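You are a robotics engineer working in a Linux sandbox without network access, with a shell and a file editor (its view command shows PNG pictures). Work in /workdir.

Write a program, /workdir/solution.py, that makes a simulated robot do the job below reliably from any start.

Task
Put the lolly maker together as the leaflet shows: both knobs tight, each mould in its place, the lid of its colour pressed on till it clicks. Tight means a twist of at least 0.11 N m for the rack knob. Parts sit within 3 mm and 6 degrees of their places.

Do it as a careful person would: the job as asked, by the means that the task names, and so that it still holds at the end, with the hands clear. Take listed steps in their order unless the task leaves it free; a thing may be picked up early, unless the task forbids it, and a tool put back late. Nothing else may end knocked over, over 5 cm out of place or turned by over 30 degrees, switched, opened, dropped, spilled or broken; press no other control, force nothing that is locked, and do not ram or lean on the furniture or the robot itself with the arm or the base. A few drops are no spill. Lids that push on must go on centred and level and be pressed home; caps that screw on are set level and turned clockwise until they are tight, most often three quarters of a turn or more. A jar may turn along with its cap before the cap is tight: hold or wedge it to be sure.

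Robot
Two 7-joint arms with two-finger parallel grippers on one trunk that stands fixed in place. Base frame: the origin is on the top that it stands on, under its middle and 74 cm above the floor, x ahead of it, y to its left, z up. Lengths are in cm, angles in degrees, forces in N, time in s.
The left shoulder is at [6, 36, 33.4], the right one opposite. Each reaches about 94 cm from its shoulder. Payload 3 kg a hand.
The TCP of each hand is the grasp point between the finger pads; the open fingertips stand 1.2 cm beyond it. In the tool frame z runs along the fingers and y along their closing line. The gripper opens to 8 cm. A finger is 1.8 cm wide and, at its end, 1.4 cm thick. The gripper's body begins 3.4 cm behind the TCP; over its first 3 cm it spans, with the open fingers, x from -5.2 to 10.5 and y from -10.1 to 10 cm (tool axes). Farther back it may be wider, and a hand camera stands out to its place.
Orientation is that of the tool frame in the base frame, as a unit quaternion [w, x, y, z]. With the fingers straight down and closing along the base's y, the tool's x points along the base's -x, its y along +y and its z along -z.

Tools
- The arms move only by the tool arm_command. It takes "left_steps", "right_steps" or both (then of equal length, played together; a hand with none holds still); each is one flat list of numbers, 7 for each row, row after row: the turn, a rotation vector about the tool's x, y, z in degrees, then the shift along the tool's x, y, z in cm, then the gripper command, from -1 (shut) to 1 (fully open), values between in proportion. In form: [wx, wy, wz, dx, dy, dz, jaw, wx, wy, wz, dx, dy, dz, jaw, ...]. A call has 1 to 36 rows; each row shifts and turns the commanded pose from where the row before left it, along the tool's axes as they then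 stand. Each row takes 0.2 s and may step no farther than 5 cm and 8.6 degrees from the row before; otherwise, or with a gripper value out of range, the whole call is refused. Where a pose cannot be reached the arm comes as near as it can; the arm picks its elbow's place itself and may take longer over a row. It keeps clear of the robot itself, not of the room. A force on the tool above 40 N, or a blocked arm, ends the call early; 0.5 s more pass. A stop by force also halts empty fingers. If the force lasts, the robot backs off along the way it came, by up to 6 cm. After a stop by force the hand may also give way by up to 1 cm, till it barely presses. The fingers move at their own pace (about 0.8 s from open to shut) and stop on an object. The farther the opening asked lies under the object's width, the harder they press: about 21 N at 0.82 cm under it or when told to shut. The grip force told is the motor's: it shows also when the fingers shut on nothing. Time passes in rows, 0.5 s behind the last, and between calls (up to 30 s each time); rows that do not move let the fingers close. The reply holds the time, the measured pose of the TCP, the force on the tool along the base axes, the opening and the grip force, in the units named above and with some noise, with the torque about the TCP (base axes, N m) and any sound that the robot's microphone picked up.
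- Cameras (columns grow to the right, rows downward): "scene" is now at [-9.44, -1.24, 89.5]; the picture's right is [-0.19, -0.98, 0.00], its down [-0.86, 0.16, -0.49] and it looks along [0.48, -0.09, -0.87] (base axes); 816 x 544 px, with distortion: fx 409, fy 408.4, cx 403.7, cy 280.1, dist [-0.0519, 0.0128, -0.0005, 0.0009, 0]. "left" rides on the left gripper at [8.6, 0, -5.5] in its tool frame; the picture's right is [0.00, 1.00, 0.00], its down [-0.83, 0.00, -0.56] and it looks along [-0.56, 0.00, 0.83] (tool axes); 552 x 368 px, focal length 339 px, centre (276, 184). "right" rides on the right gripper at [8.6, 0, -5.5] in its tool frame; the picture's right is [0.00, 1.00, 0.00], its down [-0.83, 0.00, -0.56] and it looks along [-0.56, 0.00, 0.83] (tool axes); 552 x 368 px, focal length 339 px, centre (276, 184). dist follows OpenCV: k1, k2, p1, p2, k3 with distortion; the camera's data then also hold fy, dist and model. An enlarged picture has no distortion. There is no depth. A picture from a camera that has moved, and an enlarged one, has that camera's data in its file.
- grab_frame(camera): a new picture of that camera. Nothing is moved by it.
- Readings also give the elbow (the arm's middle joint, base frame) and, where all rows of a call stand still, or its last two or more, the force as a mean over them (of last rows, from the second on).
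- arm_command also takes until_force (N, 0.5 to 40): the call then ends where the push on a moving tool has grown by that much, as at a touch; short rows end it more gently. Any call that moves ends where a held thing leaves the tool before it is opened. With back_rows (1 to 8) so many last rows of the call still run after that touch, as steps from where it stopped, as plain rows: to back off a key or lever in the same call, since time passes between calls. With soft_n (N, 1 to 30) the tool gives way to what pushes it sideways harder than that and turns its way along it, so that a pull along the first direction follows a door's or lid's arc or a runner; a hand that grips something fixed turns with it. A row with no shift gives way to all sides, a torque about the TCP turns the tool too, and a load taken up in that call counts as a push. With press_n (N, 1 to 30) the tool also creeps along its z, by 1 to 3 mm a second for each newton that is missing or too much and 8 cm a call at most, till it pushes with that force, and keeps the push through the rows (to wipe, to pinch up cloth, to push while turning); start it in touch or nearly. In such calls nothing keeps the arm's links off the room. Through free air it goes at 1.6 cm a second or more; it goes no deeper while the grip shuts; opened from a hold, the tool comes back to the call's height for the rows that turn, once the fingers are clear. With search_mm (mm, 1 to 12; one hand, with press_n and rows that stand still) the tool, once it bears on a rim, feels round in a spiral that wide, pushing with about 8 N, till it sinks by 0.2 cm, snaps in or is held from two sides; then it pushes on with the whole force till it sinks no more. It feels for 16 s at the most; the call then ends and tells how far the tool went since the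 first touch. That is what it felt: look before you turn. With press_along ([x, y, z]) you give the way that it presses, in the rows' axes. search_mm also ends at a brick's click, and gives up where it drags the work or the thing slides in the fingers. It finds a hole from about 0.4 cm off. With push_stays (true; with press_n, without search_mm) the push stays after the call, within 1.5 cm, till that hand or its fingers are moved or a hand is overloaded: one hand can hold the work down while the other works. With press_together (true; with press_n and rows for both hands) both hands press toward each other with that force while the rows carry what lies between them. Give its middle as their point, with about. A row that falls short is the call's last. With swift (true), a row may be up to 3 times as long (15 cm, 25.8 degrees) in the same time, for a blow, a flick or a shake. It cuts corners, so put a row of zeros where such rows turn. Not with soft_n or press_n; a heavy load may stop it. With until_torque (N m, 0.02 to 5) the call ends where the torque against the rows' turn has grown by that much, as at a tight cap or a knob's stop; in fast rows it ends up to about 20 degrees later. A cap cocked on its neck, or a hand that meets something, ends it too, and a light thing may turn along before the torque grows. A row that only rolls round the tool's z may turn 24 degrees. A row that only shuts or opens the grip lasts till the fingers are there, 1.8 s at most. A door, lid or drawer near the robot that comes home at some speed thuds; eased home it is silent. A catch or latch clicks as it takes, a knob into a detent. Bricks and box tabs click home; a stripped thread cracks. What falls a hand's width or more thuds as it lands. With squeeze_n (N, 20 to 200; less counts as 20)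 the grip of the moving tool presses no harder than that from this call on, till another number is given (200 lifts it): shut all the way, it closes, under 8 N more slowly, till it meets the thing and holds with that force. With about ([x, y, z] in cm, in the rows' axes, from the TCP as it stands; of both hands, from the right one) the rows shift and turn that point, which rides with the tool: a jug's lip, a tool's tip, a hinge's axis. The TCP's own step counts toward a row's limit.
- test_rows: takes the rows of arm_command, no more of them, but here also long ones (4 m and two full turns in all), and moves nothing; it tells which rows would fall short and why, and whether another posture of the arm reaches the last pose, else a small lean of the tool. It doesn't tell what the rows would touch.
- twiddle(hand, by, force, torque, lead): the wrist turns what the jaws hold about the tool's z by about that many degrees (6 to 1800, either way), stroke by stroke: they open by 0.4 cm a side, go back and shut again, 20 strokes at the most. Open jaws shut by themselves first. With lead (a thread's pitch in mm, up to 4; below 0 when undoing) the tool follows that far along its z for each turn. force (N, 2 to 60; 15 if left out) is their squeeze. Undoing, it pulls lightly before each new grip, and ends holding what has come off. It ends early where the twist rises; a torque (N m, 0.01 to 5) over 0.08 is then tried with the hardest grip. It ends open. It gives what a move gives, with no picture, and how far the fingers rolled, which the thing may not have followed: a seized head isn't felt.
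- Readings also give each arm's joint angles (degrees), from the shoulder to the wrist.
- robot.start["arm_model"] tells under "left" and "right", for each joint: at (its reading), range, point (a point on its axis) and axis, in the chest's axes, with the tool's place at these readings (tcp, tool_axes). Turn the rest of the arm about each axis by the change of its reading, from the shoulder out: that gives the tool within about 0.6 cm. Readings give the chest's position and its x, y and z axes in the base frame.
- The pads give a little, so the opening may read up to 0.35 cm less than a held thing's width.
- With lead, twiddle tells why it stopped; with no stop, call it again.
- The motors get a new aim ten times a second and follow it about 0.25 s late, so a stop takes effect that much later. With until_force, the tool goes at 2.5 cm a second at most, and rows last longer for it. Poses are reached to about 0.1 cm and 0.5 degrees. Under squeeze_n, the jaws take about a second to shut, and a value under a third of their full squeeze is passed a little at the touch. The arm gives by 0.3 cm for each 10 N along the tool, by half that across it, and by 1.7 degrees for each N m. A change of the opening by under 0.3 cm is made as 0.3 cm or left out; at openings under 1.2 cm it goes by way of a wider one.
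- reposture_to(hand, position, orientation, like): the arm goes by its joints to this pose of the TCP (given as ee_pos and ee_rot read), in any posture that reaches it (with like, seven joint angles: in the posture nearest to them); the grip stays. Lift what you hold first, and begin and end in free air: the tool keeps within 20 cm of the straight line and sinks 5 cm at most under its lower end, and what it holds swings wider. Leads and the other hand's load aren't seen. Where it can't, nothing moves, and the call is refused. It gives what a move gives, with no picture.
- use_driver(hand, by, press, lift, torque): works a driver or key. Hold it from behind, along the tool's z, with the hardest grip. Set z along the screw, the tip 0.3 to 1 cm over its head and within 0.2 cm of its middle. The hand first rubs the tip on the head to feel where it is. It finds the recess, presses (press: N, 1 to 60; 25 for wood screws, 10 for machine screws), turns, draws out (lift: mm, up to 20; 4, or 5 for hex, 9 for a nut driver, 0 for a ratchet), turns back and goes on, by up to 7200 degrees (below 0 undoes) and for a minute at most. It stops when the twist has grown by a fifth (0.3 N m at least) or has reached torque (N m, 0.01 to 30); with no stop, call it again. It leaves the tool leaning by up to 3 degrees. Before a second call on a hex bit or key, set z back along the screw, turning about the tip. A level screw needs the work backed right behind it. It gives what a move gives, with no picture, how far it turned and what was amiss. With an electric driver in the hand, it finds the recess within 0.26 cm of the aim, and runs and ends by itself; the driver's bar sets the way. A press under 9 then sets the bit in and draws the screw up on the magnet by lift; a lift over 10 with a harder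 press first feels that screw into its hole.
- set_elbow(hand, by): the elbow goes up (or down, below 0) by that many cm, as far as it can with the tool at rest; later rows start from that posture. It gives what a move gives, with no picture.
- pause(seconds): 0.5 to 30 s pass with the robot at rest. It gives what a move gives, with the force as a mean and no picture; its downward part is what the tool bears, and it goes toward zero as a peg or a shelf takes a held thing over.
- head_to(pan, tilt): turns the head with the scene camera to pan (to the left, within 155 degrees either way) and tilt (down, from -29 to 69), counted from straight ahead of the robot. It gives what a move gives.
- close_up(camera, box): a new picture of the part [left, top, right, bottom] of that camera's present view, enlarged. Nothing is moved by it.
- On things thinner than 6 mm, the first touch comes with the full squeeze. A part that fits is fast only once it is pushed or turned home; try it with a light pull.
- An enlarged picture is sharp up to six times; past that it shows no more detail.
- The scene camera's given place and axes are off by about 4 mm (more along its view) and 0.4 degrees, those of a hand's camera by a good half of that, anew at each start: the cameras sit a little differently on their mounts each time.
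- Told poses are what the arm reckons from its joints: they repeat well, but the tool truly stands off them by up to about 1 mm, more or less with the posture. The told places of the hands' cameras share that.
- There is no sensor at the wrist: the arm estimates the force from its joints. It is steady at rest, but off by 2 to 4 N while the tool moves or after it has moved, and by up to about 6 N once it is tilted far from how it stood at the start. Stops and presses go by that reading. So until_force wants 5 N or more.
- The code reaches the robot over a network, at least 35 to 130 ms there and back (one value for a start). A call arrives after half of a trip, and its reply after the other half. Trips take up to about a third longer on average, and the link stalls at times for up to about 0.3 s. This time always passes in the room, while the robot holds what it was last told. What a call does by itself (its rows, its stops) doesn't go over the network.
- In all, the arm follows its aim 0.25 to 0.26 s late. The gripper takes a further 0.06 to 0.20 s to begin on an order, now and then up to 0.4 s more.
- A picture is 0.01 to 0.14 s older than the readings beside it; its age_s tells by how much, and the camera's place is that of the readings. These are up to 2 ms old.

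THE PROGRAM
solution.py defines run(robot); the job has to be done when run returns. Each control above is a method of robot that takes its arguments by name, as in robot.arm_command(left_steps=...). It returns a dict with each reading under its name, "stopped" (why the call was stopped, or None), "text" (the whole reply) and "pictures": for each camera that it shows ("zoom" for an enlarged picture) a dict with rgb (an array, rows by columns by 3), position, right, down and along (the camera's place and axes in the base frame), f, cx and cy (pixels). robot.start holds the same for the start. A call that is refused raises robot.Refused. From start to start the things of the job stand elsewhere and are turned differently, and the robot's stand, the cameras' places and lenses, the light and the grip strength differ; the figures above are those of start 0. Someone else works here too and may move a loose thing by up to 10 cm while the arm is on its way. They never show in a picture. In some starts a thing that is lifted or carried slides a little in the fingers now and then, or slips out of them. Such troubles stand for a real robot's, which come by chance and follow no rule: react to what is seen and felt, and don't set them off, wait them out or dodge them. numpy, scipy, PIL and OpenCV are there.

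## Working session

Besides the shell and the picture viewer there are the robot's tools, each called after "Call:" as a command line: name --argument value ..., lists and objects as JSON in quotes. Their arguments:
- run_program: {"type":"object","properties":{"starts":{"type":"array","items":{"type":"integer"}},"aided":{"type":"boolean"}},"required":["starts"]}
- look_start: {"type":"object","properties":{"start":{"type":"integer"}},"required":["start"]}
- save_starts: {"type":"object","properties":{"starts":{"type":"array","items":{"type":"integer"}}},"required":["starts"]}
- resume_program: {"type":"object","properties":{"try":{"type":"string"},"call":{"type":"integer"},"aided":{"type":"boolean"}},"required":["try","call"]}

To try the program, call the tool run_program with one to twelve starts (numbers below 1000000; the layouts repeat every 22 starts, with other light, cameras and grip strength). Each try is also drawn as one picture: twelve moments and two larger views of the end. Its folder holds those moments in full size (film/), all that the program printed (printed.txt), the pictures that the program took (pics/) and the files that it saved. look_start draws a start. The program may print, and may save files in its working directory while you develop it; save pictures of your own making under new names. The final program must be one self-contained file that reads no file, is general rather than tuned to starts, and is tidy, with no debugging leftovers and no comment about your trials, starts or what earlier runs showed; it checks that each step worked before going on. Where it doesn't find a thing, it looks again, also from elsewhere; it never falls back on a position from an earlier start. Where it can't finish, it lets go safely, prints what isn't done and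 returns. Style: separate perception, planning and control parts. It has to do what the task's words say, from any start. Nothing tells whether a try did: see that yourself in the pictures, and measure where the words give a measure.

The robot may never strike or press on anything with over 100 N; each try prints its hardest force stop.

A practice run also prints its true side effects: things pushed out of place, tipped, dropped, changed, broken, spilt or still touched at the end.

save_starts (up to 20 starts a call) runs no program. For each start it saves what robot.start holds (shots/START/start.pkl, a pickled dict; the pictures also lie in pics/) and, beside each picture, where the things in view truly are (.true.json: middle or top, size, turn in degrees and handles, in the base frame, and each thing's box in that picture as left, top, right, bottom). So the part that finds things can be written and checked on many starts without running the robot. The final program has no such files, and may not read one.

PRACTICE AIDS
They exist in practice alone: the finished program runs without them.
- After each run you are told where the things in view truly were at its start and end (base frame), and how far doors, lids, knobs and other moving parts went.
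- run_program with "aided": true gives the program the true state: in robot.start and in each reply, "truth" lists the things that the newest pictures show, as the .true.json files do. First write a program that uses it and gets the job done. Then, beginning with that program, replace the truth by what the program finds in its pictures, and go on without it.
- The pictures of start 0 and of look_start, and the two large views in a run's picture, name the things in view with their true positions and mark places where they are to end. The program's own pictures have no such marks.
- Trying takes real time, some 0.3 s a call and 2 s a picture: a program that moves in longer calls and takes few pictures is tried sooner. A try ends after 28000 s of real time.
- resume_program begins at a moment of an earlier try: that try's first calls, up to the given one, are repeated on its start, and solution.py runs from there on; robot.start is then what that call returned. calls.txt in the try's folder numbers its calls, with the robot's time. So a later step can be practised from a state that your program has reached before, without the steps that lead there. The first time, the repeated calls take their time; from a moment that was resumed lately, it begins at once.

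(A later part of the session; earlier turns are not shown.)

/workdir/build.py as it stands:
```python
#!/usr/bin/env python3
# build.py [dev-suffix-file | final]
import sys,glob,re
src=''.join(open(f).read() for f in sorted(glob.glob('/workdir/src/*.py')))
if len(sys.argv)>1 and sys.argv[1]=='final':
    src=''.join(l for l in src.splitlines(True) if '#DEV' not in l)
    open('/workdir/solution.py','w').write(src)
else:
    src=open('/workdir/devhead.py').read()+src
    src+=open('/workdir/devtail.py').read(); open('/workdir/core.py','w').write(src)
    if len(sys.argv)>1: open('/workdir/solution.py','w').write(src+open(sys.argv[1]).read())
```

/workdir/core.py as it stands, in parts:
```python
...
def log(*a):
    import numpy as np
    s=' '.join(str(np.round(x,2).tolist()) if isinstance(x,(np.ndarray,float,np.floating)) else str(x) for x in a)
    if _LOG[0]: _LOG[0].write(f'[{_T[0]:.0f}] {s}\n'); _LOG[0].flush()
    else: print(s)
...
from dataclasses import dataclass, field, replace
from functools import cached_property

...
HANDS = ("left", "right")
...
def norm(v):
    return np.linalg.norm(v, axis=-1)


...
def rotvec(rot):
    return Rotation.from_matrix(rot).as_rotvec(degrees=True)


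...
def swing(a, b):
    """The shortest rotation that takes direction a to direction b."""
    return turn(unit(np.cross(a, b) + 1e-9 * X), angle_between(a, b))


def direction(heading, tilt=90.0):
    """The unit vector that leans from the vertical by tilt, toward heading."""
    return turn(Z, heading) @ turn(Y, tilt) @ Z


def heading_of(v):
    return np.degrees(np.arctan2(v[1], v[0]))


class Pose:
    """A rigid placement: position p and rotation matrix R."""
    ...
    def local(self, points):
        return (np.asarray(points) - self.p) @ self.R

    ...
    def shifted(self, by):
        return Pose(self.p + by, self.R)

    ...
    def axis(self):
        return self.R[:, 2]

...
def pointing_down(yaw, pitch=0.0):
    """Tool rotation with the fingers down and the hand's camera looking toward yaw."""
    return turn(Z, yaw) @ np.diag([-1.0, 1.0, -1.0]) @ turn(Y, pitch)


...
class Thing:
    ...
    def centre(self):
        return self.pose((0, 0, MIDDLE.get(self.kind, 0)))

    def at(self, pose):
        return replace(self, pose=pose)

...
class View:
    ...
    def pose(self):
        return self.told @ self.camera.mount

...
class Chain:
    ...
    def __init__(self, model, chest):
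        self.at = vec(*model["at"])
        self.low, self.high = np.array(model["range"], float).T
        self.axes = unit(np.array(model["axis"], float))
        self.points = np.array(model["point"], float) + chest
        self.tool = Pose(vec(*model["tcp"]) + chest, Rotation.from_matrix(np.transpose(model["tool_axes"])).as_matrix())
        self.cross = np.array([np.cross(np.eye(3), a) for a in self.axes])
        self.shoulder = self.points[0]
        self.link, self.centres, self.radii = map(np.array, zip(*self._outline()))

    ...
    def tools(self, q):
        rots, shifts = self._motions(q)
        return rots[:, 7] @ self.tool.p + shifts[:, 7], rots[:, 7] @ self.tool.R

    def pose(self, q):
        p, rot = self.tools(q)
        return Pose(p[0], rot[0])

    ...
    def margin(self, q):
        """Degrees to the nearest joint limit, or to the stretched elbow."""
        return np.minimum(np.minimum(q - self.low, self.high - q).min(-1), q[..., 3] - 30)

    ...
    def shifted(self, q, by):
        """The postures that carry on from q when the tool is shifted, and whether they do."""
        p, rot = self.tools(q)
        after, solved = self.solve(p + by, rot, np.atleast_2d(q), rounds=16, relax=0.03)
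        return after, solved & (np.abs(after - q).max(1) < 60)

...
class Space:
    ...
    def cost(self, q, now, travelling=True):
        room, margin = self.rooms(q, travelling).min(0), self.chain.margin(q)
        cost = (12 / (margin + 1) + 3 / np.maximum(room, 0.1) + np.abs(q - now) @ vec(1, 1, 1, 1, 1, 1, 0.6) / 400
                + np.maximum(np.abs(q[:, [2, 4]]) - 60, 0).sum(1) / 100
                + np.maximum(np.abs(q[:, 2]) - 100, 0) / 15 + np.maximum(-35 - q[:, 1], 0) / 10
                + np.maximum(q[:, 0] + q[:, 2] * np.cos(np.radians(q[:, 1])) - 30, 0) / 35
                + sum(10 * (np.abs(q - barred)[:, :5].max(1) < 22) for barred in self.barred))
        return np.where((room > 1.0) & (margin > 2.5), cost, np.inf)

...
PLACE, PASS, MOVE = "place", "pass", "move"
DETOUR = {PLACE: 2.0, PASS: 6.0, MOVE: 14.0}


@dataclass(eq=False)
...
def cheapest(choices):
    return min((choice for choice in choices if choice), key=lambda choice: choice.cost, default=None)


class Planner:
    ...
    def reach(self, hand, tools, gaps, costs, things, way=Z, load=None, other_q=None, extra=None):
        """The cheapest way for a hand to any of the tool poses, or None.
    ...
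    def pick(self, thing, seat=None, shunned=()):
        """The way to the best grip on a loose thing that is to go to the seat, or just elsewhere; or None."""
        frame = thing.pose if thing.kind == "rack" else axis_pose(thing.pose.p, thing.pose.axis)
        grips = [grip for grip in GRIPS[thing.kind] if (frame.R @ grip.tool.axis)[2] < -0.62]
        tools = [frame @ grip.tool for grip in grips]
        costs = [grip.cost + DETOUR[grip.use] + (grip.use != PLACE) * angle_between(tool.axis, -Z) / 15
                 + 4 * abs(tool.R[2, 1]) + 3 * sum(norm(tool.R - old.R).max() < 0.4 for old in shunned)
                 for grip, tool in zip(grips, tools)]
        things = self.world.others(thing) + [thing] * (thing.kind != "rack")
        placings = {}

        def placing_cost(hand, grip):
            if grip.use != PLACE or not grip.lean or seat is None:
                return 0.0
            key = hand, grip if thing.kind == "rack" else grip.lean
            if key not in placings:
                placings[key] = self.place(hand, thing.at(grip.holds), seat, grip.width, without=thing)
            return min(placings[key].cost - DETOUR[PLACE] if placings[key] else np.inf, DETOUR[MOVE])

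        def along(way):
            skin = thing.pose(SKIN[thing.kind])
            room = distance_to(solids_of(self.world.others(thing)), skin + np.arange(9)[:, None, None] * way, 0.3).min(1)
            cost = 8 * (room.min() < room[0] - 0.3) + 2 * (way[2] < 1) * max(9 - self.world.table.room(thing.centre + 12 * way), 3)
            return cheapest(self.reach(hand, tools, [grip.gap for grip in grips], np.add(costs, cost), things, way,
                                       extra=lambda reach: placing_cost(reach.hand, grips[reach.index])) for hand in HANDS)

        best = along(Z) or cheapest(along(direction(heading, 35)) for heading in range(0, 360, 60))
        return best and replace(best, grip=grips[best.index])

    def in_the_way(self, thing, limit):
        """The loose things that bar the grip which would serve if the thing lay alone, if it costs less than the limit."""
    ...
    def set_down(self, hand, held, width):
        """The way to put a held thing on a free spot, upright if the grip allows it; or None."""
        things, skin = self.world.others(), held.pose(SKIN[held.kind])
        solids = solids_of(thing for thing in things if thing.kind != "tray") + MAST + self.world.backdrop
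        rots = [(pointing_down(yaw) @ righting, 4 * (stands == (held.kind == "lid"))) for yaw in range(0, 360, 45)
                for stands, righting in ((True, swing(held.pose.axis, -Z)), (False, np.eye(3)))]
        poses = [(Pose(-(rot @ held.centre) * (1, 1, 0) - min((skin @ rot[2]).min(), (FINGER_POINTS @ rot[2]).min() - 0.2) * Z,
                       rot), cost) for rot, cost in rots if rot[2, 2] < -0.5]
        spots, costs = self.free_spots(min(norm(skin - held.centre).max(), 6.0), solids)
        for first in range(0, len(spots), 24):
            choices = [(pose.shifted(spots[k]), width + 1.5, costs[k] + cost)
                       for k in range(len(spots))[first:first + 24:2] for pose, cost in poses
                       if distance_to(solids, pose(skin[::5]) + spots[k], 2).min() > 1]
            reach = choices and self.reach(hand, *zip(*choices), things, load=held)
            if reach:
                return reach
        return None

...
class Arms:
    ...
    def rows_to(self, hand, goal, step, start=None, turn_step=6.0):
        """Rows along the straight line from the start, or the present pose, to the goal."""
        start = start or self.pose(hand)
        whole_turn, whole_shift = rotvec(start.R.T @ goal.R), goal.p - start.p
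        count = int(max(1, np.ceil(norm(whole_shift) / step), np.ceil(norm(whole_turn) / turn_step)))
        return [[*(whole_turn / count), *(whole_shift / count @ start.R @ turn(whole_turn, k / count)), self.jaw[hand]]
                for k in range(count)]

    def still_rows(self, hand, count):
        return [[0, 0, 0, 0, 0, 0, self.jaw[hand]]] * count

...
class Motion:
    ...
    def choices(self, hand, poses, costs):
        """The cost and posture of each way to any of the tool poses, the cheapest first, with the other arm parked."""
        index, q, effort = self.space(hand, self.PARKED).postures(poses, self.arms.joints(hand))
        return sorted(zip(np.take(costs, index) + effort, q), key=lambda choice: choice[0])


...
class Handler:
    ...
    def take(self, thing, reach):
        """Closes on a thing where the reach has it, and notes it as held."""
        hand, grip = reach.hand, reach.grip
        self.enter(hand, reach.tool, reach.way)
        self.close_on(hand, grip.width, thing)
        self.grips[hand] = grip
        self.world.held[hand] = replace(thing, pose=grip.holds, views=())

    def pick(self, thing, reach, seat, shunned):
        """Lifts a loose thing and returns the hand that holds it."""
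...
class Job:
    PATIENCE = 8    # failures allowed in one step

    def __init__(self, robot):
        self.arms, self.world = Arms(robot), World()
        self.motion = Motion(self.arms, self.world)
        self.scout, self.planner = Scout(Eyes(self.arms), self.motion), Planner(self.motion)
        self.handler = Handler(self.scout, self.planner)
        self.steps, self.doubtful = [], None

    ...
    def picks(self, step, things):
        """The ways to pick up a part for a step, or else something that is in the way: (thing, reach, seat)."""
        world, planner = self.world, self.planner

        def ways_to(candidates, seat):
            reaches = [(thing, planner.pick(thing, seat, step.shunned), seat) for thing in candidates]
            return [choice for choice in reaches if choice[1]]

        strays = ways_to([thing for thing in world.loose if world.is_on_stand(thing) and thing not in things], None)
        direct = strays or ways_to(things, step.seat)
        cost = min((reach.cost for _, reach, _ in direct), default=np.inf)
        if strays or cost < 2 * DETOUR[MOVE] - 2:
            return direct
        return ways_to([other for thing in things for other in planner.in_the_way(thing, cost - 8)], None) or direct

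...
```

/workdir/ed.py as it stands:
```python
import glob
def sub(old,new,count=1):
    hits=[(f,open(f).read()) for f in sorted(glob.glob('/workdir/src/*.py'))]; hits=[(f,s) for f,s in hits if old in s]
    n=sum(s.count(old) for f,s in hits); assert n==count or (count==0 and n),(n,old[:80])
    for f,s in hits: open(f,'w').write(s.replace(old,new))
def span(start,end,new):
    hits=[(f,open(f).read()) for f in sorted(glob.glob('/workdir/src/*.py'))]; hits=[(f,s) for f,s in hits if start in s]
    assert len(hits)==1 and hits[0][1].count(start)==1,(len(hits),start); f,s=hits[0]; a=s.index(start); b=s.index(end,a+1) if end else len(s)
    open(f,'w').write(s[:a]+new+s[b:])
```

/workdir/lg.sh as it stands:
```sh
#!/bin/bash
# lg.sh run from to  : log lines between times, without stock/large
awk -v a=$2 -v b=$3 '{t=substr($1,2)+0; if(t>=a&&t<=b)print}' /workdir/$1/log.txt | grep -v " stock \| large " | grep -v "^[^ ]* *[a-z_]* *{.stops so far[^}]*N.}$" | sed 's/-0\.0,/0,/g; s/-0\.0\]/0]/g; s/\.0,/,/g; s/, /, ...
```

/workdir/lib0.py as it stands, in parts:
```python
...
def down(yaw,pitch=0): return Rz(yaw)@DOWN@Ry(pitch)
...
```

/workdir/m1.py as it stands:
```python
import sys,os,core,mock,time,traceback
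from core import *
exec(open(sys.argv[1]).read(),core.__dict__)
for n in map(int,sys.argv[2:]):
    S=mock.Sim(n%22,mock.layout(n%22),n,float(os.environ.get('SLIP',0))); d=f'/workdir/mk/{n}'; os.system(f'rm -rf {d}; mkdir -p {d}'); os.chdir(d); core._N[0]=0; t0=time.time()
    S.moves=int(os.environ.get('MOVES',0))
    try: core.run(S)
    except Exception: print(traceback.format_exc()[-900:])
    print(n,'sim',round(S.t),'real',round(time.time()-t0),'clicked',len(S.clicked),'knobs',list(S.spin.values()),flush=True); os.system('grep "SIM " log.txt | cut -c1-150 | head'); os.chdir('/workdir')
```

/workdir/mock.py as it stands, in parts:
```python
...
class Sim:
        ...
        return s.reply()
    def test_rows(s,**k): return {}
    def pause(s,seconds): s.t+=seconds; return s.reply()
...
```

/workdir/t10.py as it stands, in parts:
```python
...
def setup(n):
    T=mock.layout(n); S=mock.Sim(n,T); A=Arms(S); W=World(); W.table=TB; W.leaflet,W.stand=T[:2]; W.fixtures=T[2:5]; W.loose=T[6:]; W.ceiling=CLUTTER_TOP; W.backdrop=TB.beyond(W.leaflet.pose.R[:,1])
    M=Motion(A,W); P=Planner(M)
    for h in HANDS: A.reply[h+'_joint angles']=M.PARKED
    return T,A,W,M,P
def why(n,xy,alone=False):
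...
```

```bash
cd /workdir && python - <<'EOF'
from ed import *
sub('''        placings = {}

''','''        placings = {}

        @cache
        def is_out_of_reach(hand, index):
            near_foot = norm((tools[index].p - self.arms.chains[hand].shoulder)[:2]) < 20
            return near_foot and self.arms.would_meet_itself(hand, tools[index])

        def further_cost(reach):
            return np.inf if is_out_of_reach(reach.hand, reach.index) else placing_cost(reach.hand, grips[reach.index])

''')
sub('''            return cheapest(self.reach(hand, tools, [grip.gap for grip in grips], np.add(costs, cost), things, way,
                                       extra=lambda reach: placing_cost(reach.hand, grips[reach.index])) for hand in HANDS)

        best = along(Z) or cheapest(along(direction(heading, 35)) for heading in range(0, 360, 60))
''','''            return cheapest(self.reach(hand, tools, [grip.gap for grip in grips], np.add(costs, cost), things, way,
                                       extra=further_cost) for hand in HANDS)

        best = along(Z)
        if not best or best.cost > AWKWARD:
            best = cheapest([best, *(along(direction(heading, 35)) for heading in range(0, 360, 60))])
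''')
sub('''DETOUR = {PLACE: 2.0, PASS: 6.0, MOVE: 14.0}
''','''DETOUR = {PLACE: 2.0, PASS: 6.0, MOVE: 14.0}
AWKWARD = 26.0    # a pick that costs more than this is made only if nothing better can be had
''')
sub('cost < 2 * DETOUR[MOVE] - 2','cost < AWKWARD')
sub('from functools import cached_property','from functools import cache, cached_property')
sub('''    def still_rows(self''','''    def would_meet_itself(self, hand, goal):
        """Asks the robot whether the arm's own links bar it from a tool pose, in whatever posture."""
        steps = [float(value) for row in self.rows_to(hand, goal, 100, turn_step=100) for value in row]
        text = self.robot.test_rows(**{f"{hand}_steps": steps})["text"]
        log("    test", hand, goal.p, goal.axis, text[27:230])  #DEV
        return "no clear posture" in text and "other arm" not in text

    def still_rows(self''')
sub('''        return sorted(zip(np.take(costs, index) + effort, q), key=lambda choice: choice[0])''','''        easy = self.arms.chains[hand].margin(q) > 6
        return sorted(zip((np.take(costs, index) + effort)[easy], q[easy]), key=lambda choice: choice[0])''')
sub('''np.maximum(-35 - q[:, 1], 0) / 10
''','''np.maximum(-35 - q[:, 1], 0) / 10
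                + np.maximum(-q[:, 5], 0) / 3
''')
s=open('mock.py').read().replace("def test_rows(s,**k): return {}","def test_rows(s,**k): return {'text':''}"); open('mock.py','w').write(s)
EOF
./build.py; cat /tmp/m19.txt; tail -3 mk/19/log.txt; python - <<'EOF'
from t10 import *
import time
for n,xy in ((7,(17.9,-42.8)),(11,(18.5,-38.7)),(14,(19.5,-38.8))):
  for alone in (0,1):
    T,A,W,M,P=setup(n); t=min(W.loose,key=lambda t:norm(t.centre[:2]-xy)); W.loose=[t] if alone else [x for x in W.loose if x.kind!='rack']
    for d in ((0,0,0),(0,-.15,0)):
      t2=t.at(t.pose.shifted(d)); W.loose[W.loose.index(t)]=t2
      t0=time.time(); r=P.pick(t2,Pose((0,2.9,.8))); W.loose[W.loose.index(t2)]=t; print(n,alone,r and (r.hand,r.grip.use,r.grip.lean,r.grip.width,round(norm(rotvec(r.grip.skew.R))),float(round(r.cost,1)),r.way.round(1).tolist(),r.q.round().tolist(),r.tool.p.round(1).tolist(),r.tool.axis.round(2).tolist()),round(time.time()-t0))
EOF
```

```text
[707]   stand [0.0, 0.0, 0.0] 0.0 sup 0.97 0.46
[707]   seated yellow mould [0.01, -0.0, 0.04] tilt 0.07 sup 1.0 0.53
[707] STEP the red lid at the back left
    test right [20.39, -42.93, 1.89] [-0.66, 0.03, -0.75] 
7 0 ('right', 'place', -45, 3.35, 0, 18.3, [0.0, 0.0, 1.0], [111.0, 34.0, -115.0, 171.0, 21.0, 70.0, -32.0], [20.4, -42.9, 1.9], [-0.66, 0.03, -0.75]) 1
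    test right [20.39, -43.08, 1.89] [-0.66, 0.03, -0.75] 
7 0 ('right', 'place', -45, 3.35, 0, 18.3, [0.0, 0.0, 1.0], [111.0, 34.0, -115.0, 171.0, 20.0, 69.0, -32.0], [20.4, -43.1, 1.9], [-0.66, 0.03, -0.75]) 1
    test right [20.39, -42.93, 1.89] [-0.66, 0.03, -0.75] 
7 1 ('right', 'place', -45, 3.35, 0, 14.7, [0.0, 0.0, 1.0], [111.0, 34.0, -115.0, 171.0, 21.0, 70.0, -32.0], [20.4, -42.9, 1.9], [-0.66, 0.03, -0.75]) 1
    test right [20.39, -43.08, 1.89] [-0.66, 0.03, -0.75] 
7 1 ('right', 'place', -45, 3.35, 0, 14.7, [0.0, 0.0, 1.0], [111.0, 34.0, -115.0, 171.0, 20.0, 69.0, -32.0], [20.4, -43.1, 1.9], [-0.66, 0.03, -0.75]) 1
11 0 None 2
    test right [18.87, -38.96, 2.9] [-0.26, 0.08, -0.96] 
11 0 ('right', 'move', 0.0, 6.6, 0, 34.9, [0.0, 0.0, 1.0], [40.0, 21.0, -66.0, 166.0, -140.0, -27.0, -34.0], [18.9, -39.0, 2.9], [-0.26, 0.08, -0.96]) 3
    test right [19.5, -37.07, 1.83] [-0.53, -0.44, -0.72] 
    test right [19.5, -37.07, 1.83] [-0.6, -0.33, -0.73] 
11 1 ('right', 'move', 130, 3.1, 20, 32.5, [0.3, 0.5, 0.8], [-12.0, -14.0, 43.0, 165.0, -0.0, 68.0, -12.0], [19.5, -37.1, 1.8], [-0.53, -0.44, -0.72]) 3
    test right [18.87, -38.96, 2.9] [-0.26, 0.08, -0.96] 
    test right [19.5, -37.22, 1.83] [-0.53, -0.44, -0.72] 
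    test right [19.5, -37.22, 1.83] [-0.6, -0.33, -0.73] 
11 1 ('right', 'move', 130, 3.1, 20, 32.5, [0.3, 0.5, 0.8], [-12.0, -14.0, 43.0, 166.0, -0.0, 68.0, -12.0], [19.5, -37.2, 1.8], [-0.53, -0.44, -0.72]) 2
    test right [20.68, -37.57, 1.83] [-0.17, -0.17, -0.97] 
    test right [20.08, -39.24, 2.75] [-0.4, 0.3, -0.86] 
14 0 ('right', 'pass', 100, 2.8, 0, 28.6, [0.3, 0.5, 0.8], [-26.0, 14.0, 54.0, 159.0, 149.0, -30.0, -168.0], [20.7, -37.6, 1.8], [-0.17, -0.17, -0.97]) 2
    test right [20.68, -37.72, 1.83] [-0.17, -0.17, -0.97] 
    test right [20.08, -39.39, 2.75] [-0.4, 0.3, -0.86] 
14 0 ('right', 'pass', 100, 2.8, 0, 28.7, [0.3, 0.5, 0.8], [-26.0, 14.0, 54.0, 159.0, 149.0, -30.0, -168.0], [20.7, -37.7, 1.8], [-0.17, -0.17, -0.97]) 3
    test right [20.82, -37.42, 1.83] [-0.66, -0.2, -0.73] 
    test right [20.82, -37.42, 1.71] [-0.48, -0.5, -0.72] 
    test right [20.68, -37.57, 1.83] [-0.17, -0.17, -0.97] 
    test right [20.08, -39.24, 2.75] [-0.4, 0.3, -0.86] 
14 1 ('right', 'pass', 130, 2.8, 0, 20.3, [0.3, 0.5, 0.8], [-16.0, -13.0, 47.0, 164.0, -4.0, 67.0, -17.0], [20.8, -37.4, 1.7], [-0.48, -0.5, -0.72]) 2
    test right [20.82, -37.57, 1.83] [-0.66, -0.2, -0.73] 
    test right [20.82, -37.57, 1.71] [-0.48, -0.5, -0.72] 
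    test right [20.08, -39.39, 2.75] [-0.4, 0.3, -0.86] 
14 1 ('right', 'pass', 130, 2.8, 0, 20.3, [0.3, 0.5, 0.8], [-16.0, -14.0, 47.0, 165.0, -4.0, 67.0, -17.0], [20.8, -37.6, 1.7], [-0.48, -0.5, -0.72]) 3
```

```bash
cd /workdir && python - <<'EOF'
from ed import *
sub('''        """The way to put a held thing on a free spot, upright if the grip allows it; or None."""''','''        """The way to put a held thing on a free spot, upright or else level if the grip allows it; or None."""''')
sub('''        rots = [(pointing_down(yaw) @ righting, 4 * (stands == (held.kind == "lid"))) for yaw in range(0, 360, 45)
                for stands, righting in ((True, swing(held.pose.axis, -Z)), (False, np.eye(3)))]
''','''        axis = held.pose.axis
        rightings = [(swing(axis, -Z), 7 * (held.kind == "lid")), (np.eye(3), 4),
                     (swing(axis, axis * (1, 1, 0)), 1 if held.kind == "mould" else 9)]
        rots = [(pointing_down(yaw) @ righting, cost) for yaw in range(0, 360, 45) for righting, cost in rightings]
''')
EOF
./build.py d0.py; cat /tmp/m19.txt; grep -n "rolled\|closed.*2.62" mk/19/log.txt | sed -n 1,3p;  grep -n "rolled" mk/19/log.txt | sed -n 34,44p | cut -c1-140; (python m1.py d0.py 11 > /tmp/m11.txt 2>&1 &); python m1.py d0.py 20 ; sleep 100; cat /tmp/m11.txt /tmp/m19.txt
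```

```text
63:[234]   closed left gap 2.6 for 2.62 force [0.0, 0.0, 0.0]
80:[266]   closed left gap 2.68 for 2.62 force [0.0, 0.0, 0.0]
84:[275]   closed right gap 2.62 for 2.62 force [0.0, 0.0, 0.0]
125:[342]     rolled 2.62 [0.0, 0.0, 0.0] [0.0, 0.0, 0.0] [0.0, 0.0, 0.0] 0 [39.0, 19.0, 3.0, 141.0, -3.0, 20.0, 46.0]
126:[343]     rolled 2.62 [0.0, 0.0, 0.0] [0.0, 0.0, 0.0] [0.0, 0.0, 0.0] 0 [52.0, 19.0, -8.0, 141.0, 8.0, 20.0, 95.0]
128:[349]     rolled 2.62 [0.0, 0.0, 0.0] [0.0, 0.0, 0.0] [0.0, 0.0, 0.0] 0 [4.0, 23.0, 33.0, 140.0, -33.0, 24.0, -100.0]
129:[350]     rolled 2.63 [0.0, 0.0, 0.0] [0.0, 0.0, 0.0] [0.0, 0.0, 0.0] 0 [15.0, 21.0, 23.0, 141.0, -23.0, 22.0, -51.0]
130:[351]     rolled 2.54 [0.0, 0.0, 0.0] [0.0, 0.0, 0.0] [0.0, 0.0, 0.0] 0 [27.0, 19.0, 13.0, 141.0, -12.0, 20.0, -2.0]
131:[352]     rolled 2.5 [0.0, 0.0, 0.0] [0.0, 0.0, 0.0] [0.0, 0.0, 0.0] 0 [39.0, 19.0, 3.0, 141.0, -2.0, 20.0, 46.0]
132:[353]     rolled 2.62 [0.0, 0.0, 0.0] [0.0, 0.0, 0.0] [0.0, 0.0, 0.0] 0 [52.0, 19.0, -8.0, 141.0, 8.0, 20.0, 95.0]
134:[359]     rolled 2.64 [0.0, 0.0, 0.0] [0.0, 0.0, 0.0] [0.0, 0.0, 0.0] 0 [4.0, 23.0, 33.0, 140.0, -33.0, 24.0, -100.0]
135:[360]     rolled 2.56 [0.0, 0.0, 0.0] [0.0, 0.0, 0.0] [0.0, 0.0, 0.0] 0 [16.0, 21.0, 23.0, 141.0, -22.0, 22.0, -51.0]
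136:[361]     rolled 2.49 [0.0, 0.0, 0.0] [0.0, 0.0, 0.0] [0.0, 0.0, 0.0] 0 [27.0, 19.0, 13.0, 141.0, -12.0, 20.0, -2.0]
137:[362]     rolled 2.61 [0.0, 0.0, 0.0] [0.0, 0.0, 0.0] [0.0, 0.0, 0.0] 0 [39.0, 19.0, 2.0, 141.0, -2.0, 20.0, 46.0]
The lolly maker is put together.
20 sim 961 real 290 clicked 6 knobs [2000, 2000]
Trouble with the green mould at the front left: the right arm finds no way.
Trouble with the green mould at the front left: the right arm finds no way.
The lolly maker is put together.
11 sim 1148 real 357 clicked 6 knobs [2000, 2000]
[723] SIM falls green mould [64.88, 0.89, 1.78]
Trouble with the right knob: there is no grip on any knob for it.
The lolly maker is put together.
19 sim 1001 real 285 clicked 6 knobs [2000, 2000]
```

```bash
cd /workdir && grep -n "TROUBLE\|pick \|set down\|test " mk/11/log.txt | sed 's/, /,/g' | cut -c1-190 | sed -n 5,40p; grep -n "TROUBLE\|pick knob\|stock knob\|missing\|mounted" mk/19/log.txt | sed 's/, /,/g' | cut -c1-190 | head -20
```

```text
241:[586] pick yellow mould [55.1,-6.4,3.3] tilt 0.0 right place 0 3.35 5.35 cost 3.44 [31.31,20.56,-0.22,122.44,0.12,37.0,-19.05]
260:[618]     test right [18.88,-38.8,2.91] [-0.26,0.07,-0.96] 
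261:[618] pick green mould [44.3,-15.1,3.3] tilt 0.0 right place 0 3.35 5.35 cost 3.56 [13.91,2.74,14.49,149.73,-1.49,27.63,-17.15]
280:[644]     test right [18.88,-38.8,2.91] [-0.26,0.07,-0.96] 
281:[644]     test right [18.88,-38.8,2.91] [-0.26,0.07,-0.96] 
282:[644]     test right [19.51,-37.06,1.82] [-0.53,-0.45,-0.72] 
283:[644]     test right [19.51,-37.06,1.82] [-0.6,-0.33,-0.72] 
284:[644] pick green mould [18.51,-38.7,1.51] tilt 85.64 right move 0.0 6.6 8.0 cost 35.0 [42.04,21.97,-67.27,165.95,-139.51,-27.26,-33.99]
285:[644] TROUBLE the right arm finds no way 
304:[648]     test right [18.88,-38.8,2.91] [-0.26,0.07,-0.96] 
305:[648]     test right [18.88,-38.8,2.91] [-0.26,0.07,-0.96] 
306:[648]     test right [19.51,-37.06,1.82] [-0.53,-0.45,-0.72] 
307:[648]     test right [19.51,-37.06,1.82] [-0.6,-0.33,-0.72] 
308:[648] pick green mould [18.51,-38.7,1.51] tilt 85.64 right move 0.0 6.6 8.0 cost 38.22 [42.04,21.97,-67.27,165.95,-139.51,-27.26,-33.99]
309:[648] TROUBLE the right arm finds no way 
328:[648]     test right [18.88,-38.8,2.91] [-0.26,0.07,-0.96] 
329:[648]     test right [18.88,-38.8,2.91] [-0.26,0.07,-0.96] 
330:[648]     test right [19.51,-37.06,1.82] [-0.53,-0.45,-0.72] 
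331:[648]     test right [19.51,-37.06,1.82] [-0.6,-0.33,-0.72] 
332:[648] pick red mould [28.4,-35.9,4.1] tilt 0.0 left place -20 3.35 5.35 cost 6.92 [45.85,59.73,36.99,65.8,-12.97,65.68,-96.58]
338:[661] set down left [53.12,-7.72,5.95]
358:[695]     test right [18.88,-38.8,2.91] [-0.26,0.07,-0.96] 
359:[695]     test right [19.51,-37.06,1.82] [-0.53,-0.45,-0.72] 
360:[695]     test right [19.51,-37.06,1.82] [-0.6,-0.33,-0.72] 
361:[695]     test right [18.88,-38.8,2.91] [-0.26,0.07,-0.96] 
362:[695]     test right [19.51,-37.06,1.82] [-0.53,-0.45,-0.72] 
363:[695]     test right [19.51,-37.06,1.82] [-0.6,-0.33,-0.72] 
364:[695] pick green mould [18.51,-38.7,1.51] tilt 85.64 right move 130 3.1 5.63 cost 32.28 [-21.66,-16.62,53.49,165.13,3.34,68.43,-15.04]
371:[710] set down right [66.46,-0.05,2.26]
394:[759] pick green mould [62.65,0.44,1.57] tilt 86.04 left pass 85 2.8 5.0 cost 7.36 [33.32,35.85,-2.21,96.79,0.9,46.56,37.21]
419:[815] pick red mould [53.11,-7.74,3.3] tilt 0.0 right place 0 3.35 5.35 cost 3.16 [13.06,18.28,17.62,127.42,-9.42,35.47,-66.14]
438:[839] pick yellow mould [24.5,-0.9,3.3] tilt 0.0 right place 0 3.35 5.35 cost 4.15 [-36.64,24.53,91.27,153.88,-45.45,35.64,-120.07]
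457:[867] pick red lid [66.1,27.9,5.52] tilt 0.0 left place 0 1.45 3.65 cost 4.11 [7.55,25.05,0.13,115.01,-0.09,39.94,-12.5]
477:[904] pick yellow lid [76.69,27.9,5.52] tilt 0.0 left place 0 1.45 3.65 cost 4.21 [1.59,41.54,6.15,86.84,-5.18,51.9,-27.83]
497:[937] pick green lid [71.4,33.2,5.51] tilt 0.0 left place 0 1.45 3.65 cost 4.02 [2.02,31.99,0.48,103.22,-0.36,44.78,3.23]
517:[966] pick green lid [78.8,21.8,3.1] tilt 115.04 left pass 115 0.5 2.9 cost 7.41 [6.45,50.3,8.83,71.52,-7.91,58.73,-53.77]
33:[187]   stock knob [83.02,23.4,1.55] tilt 0.0 head -28.04
34:[187]   stock knob [65.23,36.39,1.04] tilt 62.98 head 88.46
35:[187] mounted 0 loose 15
59:[224] pick knob [83.02,23.4,1.55] tilt 0.0 left place 0 2.62 4.82 cost 3.8 [13.04,57.48,-6.53,58.25,6.09,64.58,0.53]
141:[368] TROUBLE there is no grip on any knob for it 
161:[383]   stock knob [65.21,36.48,0.89] tilt 15.77 head 19.44
162:[383] mounted 2 loose 13
164:[383] pick knob [65.21,36.48,0.89] tilt 15.77 left place -16 2.62 3.82 cost 7.55 [-13.42,23.34,10.92,116.79,11.56,41.81,-36.07]
501:[1001] mounted 15 loose 0
```

```bash
cd /workdir && grep -h "^\[[0-9]*\] \(pick\|place\|screw\|pass\) " runs/02[4-9]*/log.txt | python -c "
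import sys,re
v=[]
for l in sys.stdin:
    for m in re.findall(r'\[([^\[\]]*)\]',l):
        a=m.split(',')
        if len(a)==7: v.append(float(a[5]))
print(len(v),sorted(v)[:15])"; python - <<'EOF'
from ed import *
sub('''
                + np.maximum(-q[:, 5], 0) / 3''','')
sub('''        self.low, self.high = np.array(model["range"], float).T
''','''        self.low, self.high = np.array(model["range"], float).T
        self.low[5] = max(self.low[5], -18.0)    # folded back any farther, the hand lies against the forearm
''')
EOF
./build.py d0.py; python - <<'EOF'
from t10 import *
T,A,W,M,P=setup(19)
for t in W.loose:
    if t.kind=='knob': print(t.centre,t.pose.tilt,heading_of(t.pose.axis),[f.pose.local(t.centre).round(1) for f in W.fixtures[:2]])
why(11,(18.5,-38.7),True); why(14,(19.5,-38.7),True); why(7,(17.9,-42.8))
EOF
```

```text
982 [-27.12, -26.82, -21.71, -13.11, -11.89, 10.0, 13.1, 14.1, 14.36, 14.6, 14.6, 15.0, 15.0, 16.1, 20.74]
[65.2 36.5  0.9] 15.999999999999972 19.999999804669358 [array([ 5.9, 14.3,  0.9]), array([ 5.9, 14.3,  0.9])]
[83.  23.4  1.6] 0.0 0.0 [array([ 9. , -7.6,  1.6]), array([ 9. , -7.6,  1.6])]
11 green mould [ 18.5 -38.7   1.5] tilt 86 head -122 714 free 84 [(-115, 2.8), (-115, 3.1), (-100, 2.8), (-85, 2.8), (-85, 3.1), (-72, 3.1), (-60, 3.5), (-58, 3.1), (-58, 3.35), (-45, 3.1), (-45, 3.35), (-45, 3.5), (0.0, 6.6), (58, 3.1), (58, 3.35), (60, 3.5), (72, 3.1), (85, 2.8), (85, 3.1), (100, 2.8), (115, 2.8), (115, 3.1), (130, 2.8), (130, 3.1)]
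   left ik 257 best -115 [ 44.  69.  41.  80. -16.  38. -80.] room -0.3 margin 30.2 hover [inf]
   right ik 106 best 130 [-31.  18.  30. 169. -41.  45.  18.] room 2.5 margin 5.1 hover [inf]
    test right [19.5, -37.07, 1.83] [-0.53, -0.44, -0.72] 
    test right [19.5, -37.07, 1.83] [-0.6, -0.33, -0.73] 
   pick ('right', 'move', 130, 3.1, np.float64(32.5), array([0.3, 0.5, 0.8]), array([-12., -14.,  43., 165.,  -0.,  68., -12.]))
14 green mould [ 19.5 -38.8   1.5] tilt 86 head -134 714 free 90 [(-115, 2.8), (-115, 3.1), (-100, 2.8), (-85, 2.8), (-85, 3.1), (-72, 3.1), (-60, 3.5), (-58, 3.1), (-58, 3.35), (-45, 3.1), (-45, 3.35), (-45, 3.5), (0.0, 6.6), (58, 3.1), (58, 3.35), (60, 3.5), (72, 3.1), (85, 2.8), (85, 3.1), (100, 2.8), (115, 2.8), (115, 3.1), (130, 2.8), (130, 3.1)]
   left ik 318 best -115 [ 45.  70.  41.  76. -14.  40. -82.] room 0.9 margin 29.3 hover [inf]
   right ik 138 best 130 [-30.  18.  25. 167. -30.  44.  15.] room 3.8 margin 7.1 hover [9.25]
    test right [20.82, -37.42, 1.83] [-0.66, -0.2, -0.73] 
    test right [20.82, -37.42, 1.71] [-0.48, -0.5, -0.72] 
    test right [20.08, -39.24, 2.75] [-0.4, 0.3, -0.86] 
   pick ('right', 'pass', 130, 2.8, np.float64(20.3), array([0.3, 0.5, 0.8]), array([-16., -13.,  47., 164.,  -4.,  67., -17.]))
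7 green mould [ 17.9 -42.8   1.5] tilt 86 head -3 714 free 86 [(-115, 2.8), (-115, 3.1), (-100, 2.8), (-85, 2.8), (-85, 3.1), (-72, 3.1), (-60, 3.5), (-58, 3.1), (-58, 3.35), (-45, 3.1), (-45, 3.35), (-45, 3.5), (0.0, 6.6), (58, 3.1), (58, 3.35), (60, 3.5), (72, 3.1), (85, 2.8), (85, 3.1), (100, 2.8), (115, 2.8), (115, 3.1), (130, 2.8), (130, 3.1), (137, 3.1)]
   left ik 164 best -60 [70. 77. 13. 43. 15. 60. 81.] room -3.4 margin 12.5 hover [inf]
   right ik 143 best -45 [ 36.  24. -47. 167.  34.  45. -28.] room 3.6 margin 7.0 hover [1.96]
    test right [20.39, -42.93, 1.89] [-0.66, 0.03, -0.75] 
   pick ('right', 'place', -45, 3.35, np.float64(18.9), array([0., 0., 1.]), array([ 111.,   34., -115.,  171.,   21.,   70.,  -32.]))
```

```bash
cd /workdir && grep "^\[[0-9]*\] \(pick\|place\|screw\|pass\) " runs/02[4-9]*/log.txt | grep -E ", -(27.12|26.82|21.71|13.11|11.89), [-0-9.]*\]" | sed 's/, /,/g' | cut -c1-220; cat t15.py | head -5; python m1.py d0.py 7
```

```text
runs/024_start46/log.txt:[1030] pick red mould [24.95,-44.44,3.3] tilt 0.0 right place 0 3.35 5.35 cost 6.28 [87.91,11.33,-120.19,160.66,-157.89,-26.82,-159.68]
runs/024_start48/log.txt:[1556] pass [52.78,6.48,15.07] [8.9,21.5,14.2,121.5,44.9,53.2,49.7] [50.95,3.29,18.88] [-44.68,18.93,70.02,145.11,-55.65,-11.89,-131.53] 3.76
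runs/027_start88/log.txt:[925] pick green mould [31.15,-35.29,3.96] tilt 0.0 right place 10 3.35 5.35 cost 5.81 [-55.52,-6.64,40.68,159.78,-146.79,-21.71,-78.13]
runs/027_start88/log.txt:[972] pick red mould [29.22,-42.81,1.49] tilt 84.2 right pass -85 2.8 5.0 cost 10.45 [85.49,11.12,-107.49,157.4,-156.97,-27.12,-176.44]
runs/029_start104/log.txt:[1213] pass [52.85,6.44,15.08] [27.2,21.4,-5.2,120.3,51.5,58.1,46.0] [51.03,3.32,18.8] [-42.77,17.29,66.8,143.51,-65.23,-13.11,-127.74] 4.06
# regression: first survey of real runs -> parts vs the true layout
from off import *
import mock,sys,core
def check(r):
    n=int(r.split('start')[1])%22; T=mock.layout(n)
The lolly maker is put together.
7 sim 1059 real 230 clicked 6 knobs [2000, 2000]
[707] SIM collision red mould tray -0.15 [29.51, -39.6, 6.5]
```

```bash
cd /workdir && python - <<'EOF'
from ed import *
sub('''        self.low[5] = max(self.low[5], -18.0)    # folded back any farther, the hand lies against the forearm
''','')
sub('''np.maximum(-35 - q[:, 1], 0) / 10
''','''np.maximum(-35 - q[:, 1], 0) / 10
                + np.maximum(-10 - q[:, 5], 0) / 3
''')
sub('planner.in_the_way(thing, cost - 8)','planner.in_the_way(thing, cost - 1.5)')
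sub('PATIENCE = 8 ','PATIENCE = 10 ')
EOF
./build.py d0.py; ./lg.sh mk/7 690 725 200
```

```text
[690] SIMTOUCH -0.02 green mould stand
[693] STOP the force on the tool rose 
[693] sunk [0,0,-0.1] force [0,0,0.0]
[697] stand [-0.01,-0.01,0.0] -0.03 sup 0.98 0.16
[697] seated green mould [0,0,0] tilt 0.01 sup 1.0 0.14
[697] STEP the red mould at the front middle
[697] pick red mould [29.5,-39.6,3.3] tilt 0.0 right place -32 3.35 5.35 cost 6.25 [-10.61,-11.3,2.8,163.17,-0.68,60.1,-181.63]
[702] confirm red mould [29.5,-39.6,3.3] shift 0.01 sup 1.0 0.75 share 0.93
[702] joint [29.51,-39.6,3.3] tilt 0.0 sup 1.0
[706] advance right short [0,0,0.0] force [0,0,0.0]
[707] closed right gap 3.57 for 3.35 force [0,0,0.0]
[707] SIM collision red mould tray -0.15 [29.51,-39.6,6.5]
[709] held [0,0,0] [-0.01,0.49,0.01] sup 1.0 0.33 gap 3.57
[709] STEP the red mould at the front middle
[709] place right [42.96,1.74,6.79] tilt 32.49 4.75 cost 1.59 [8.05,24.88,33.62,110.85,8.04,73.02,-141.87]
[715] stand [0.01,0.01,0.0] 0.05 sup 0.99 0.26
[715] held [0.01,0,0.01] [0.03,-0.44,-0.02] sup 0.86 0.63 gap 3.57
[719] advance right short [0,0,0.0] force [0,0,0.0]
[719] stand [0.01,0,0.0] -0.01 sup 0.86 0.25
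[719] held [0,0,0] [0,-0.18,0.01] sup 1.0 0.57 gap 3.57
[719] SIMTOUCH -0.05 red mould stand
[723] STOP the force on the tool rose 
[723] sunk [0,0,-0.05] force [0,0,0.0]
```

```bash
cd /workdir
python -c "import solution"
```

```text
(no output)
```

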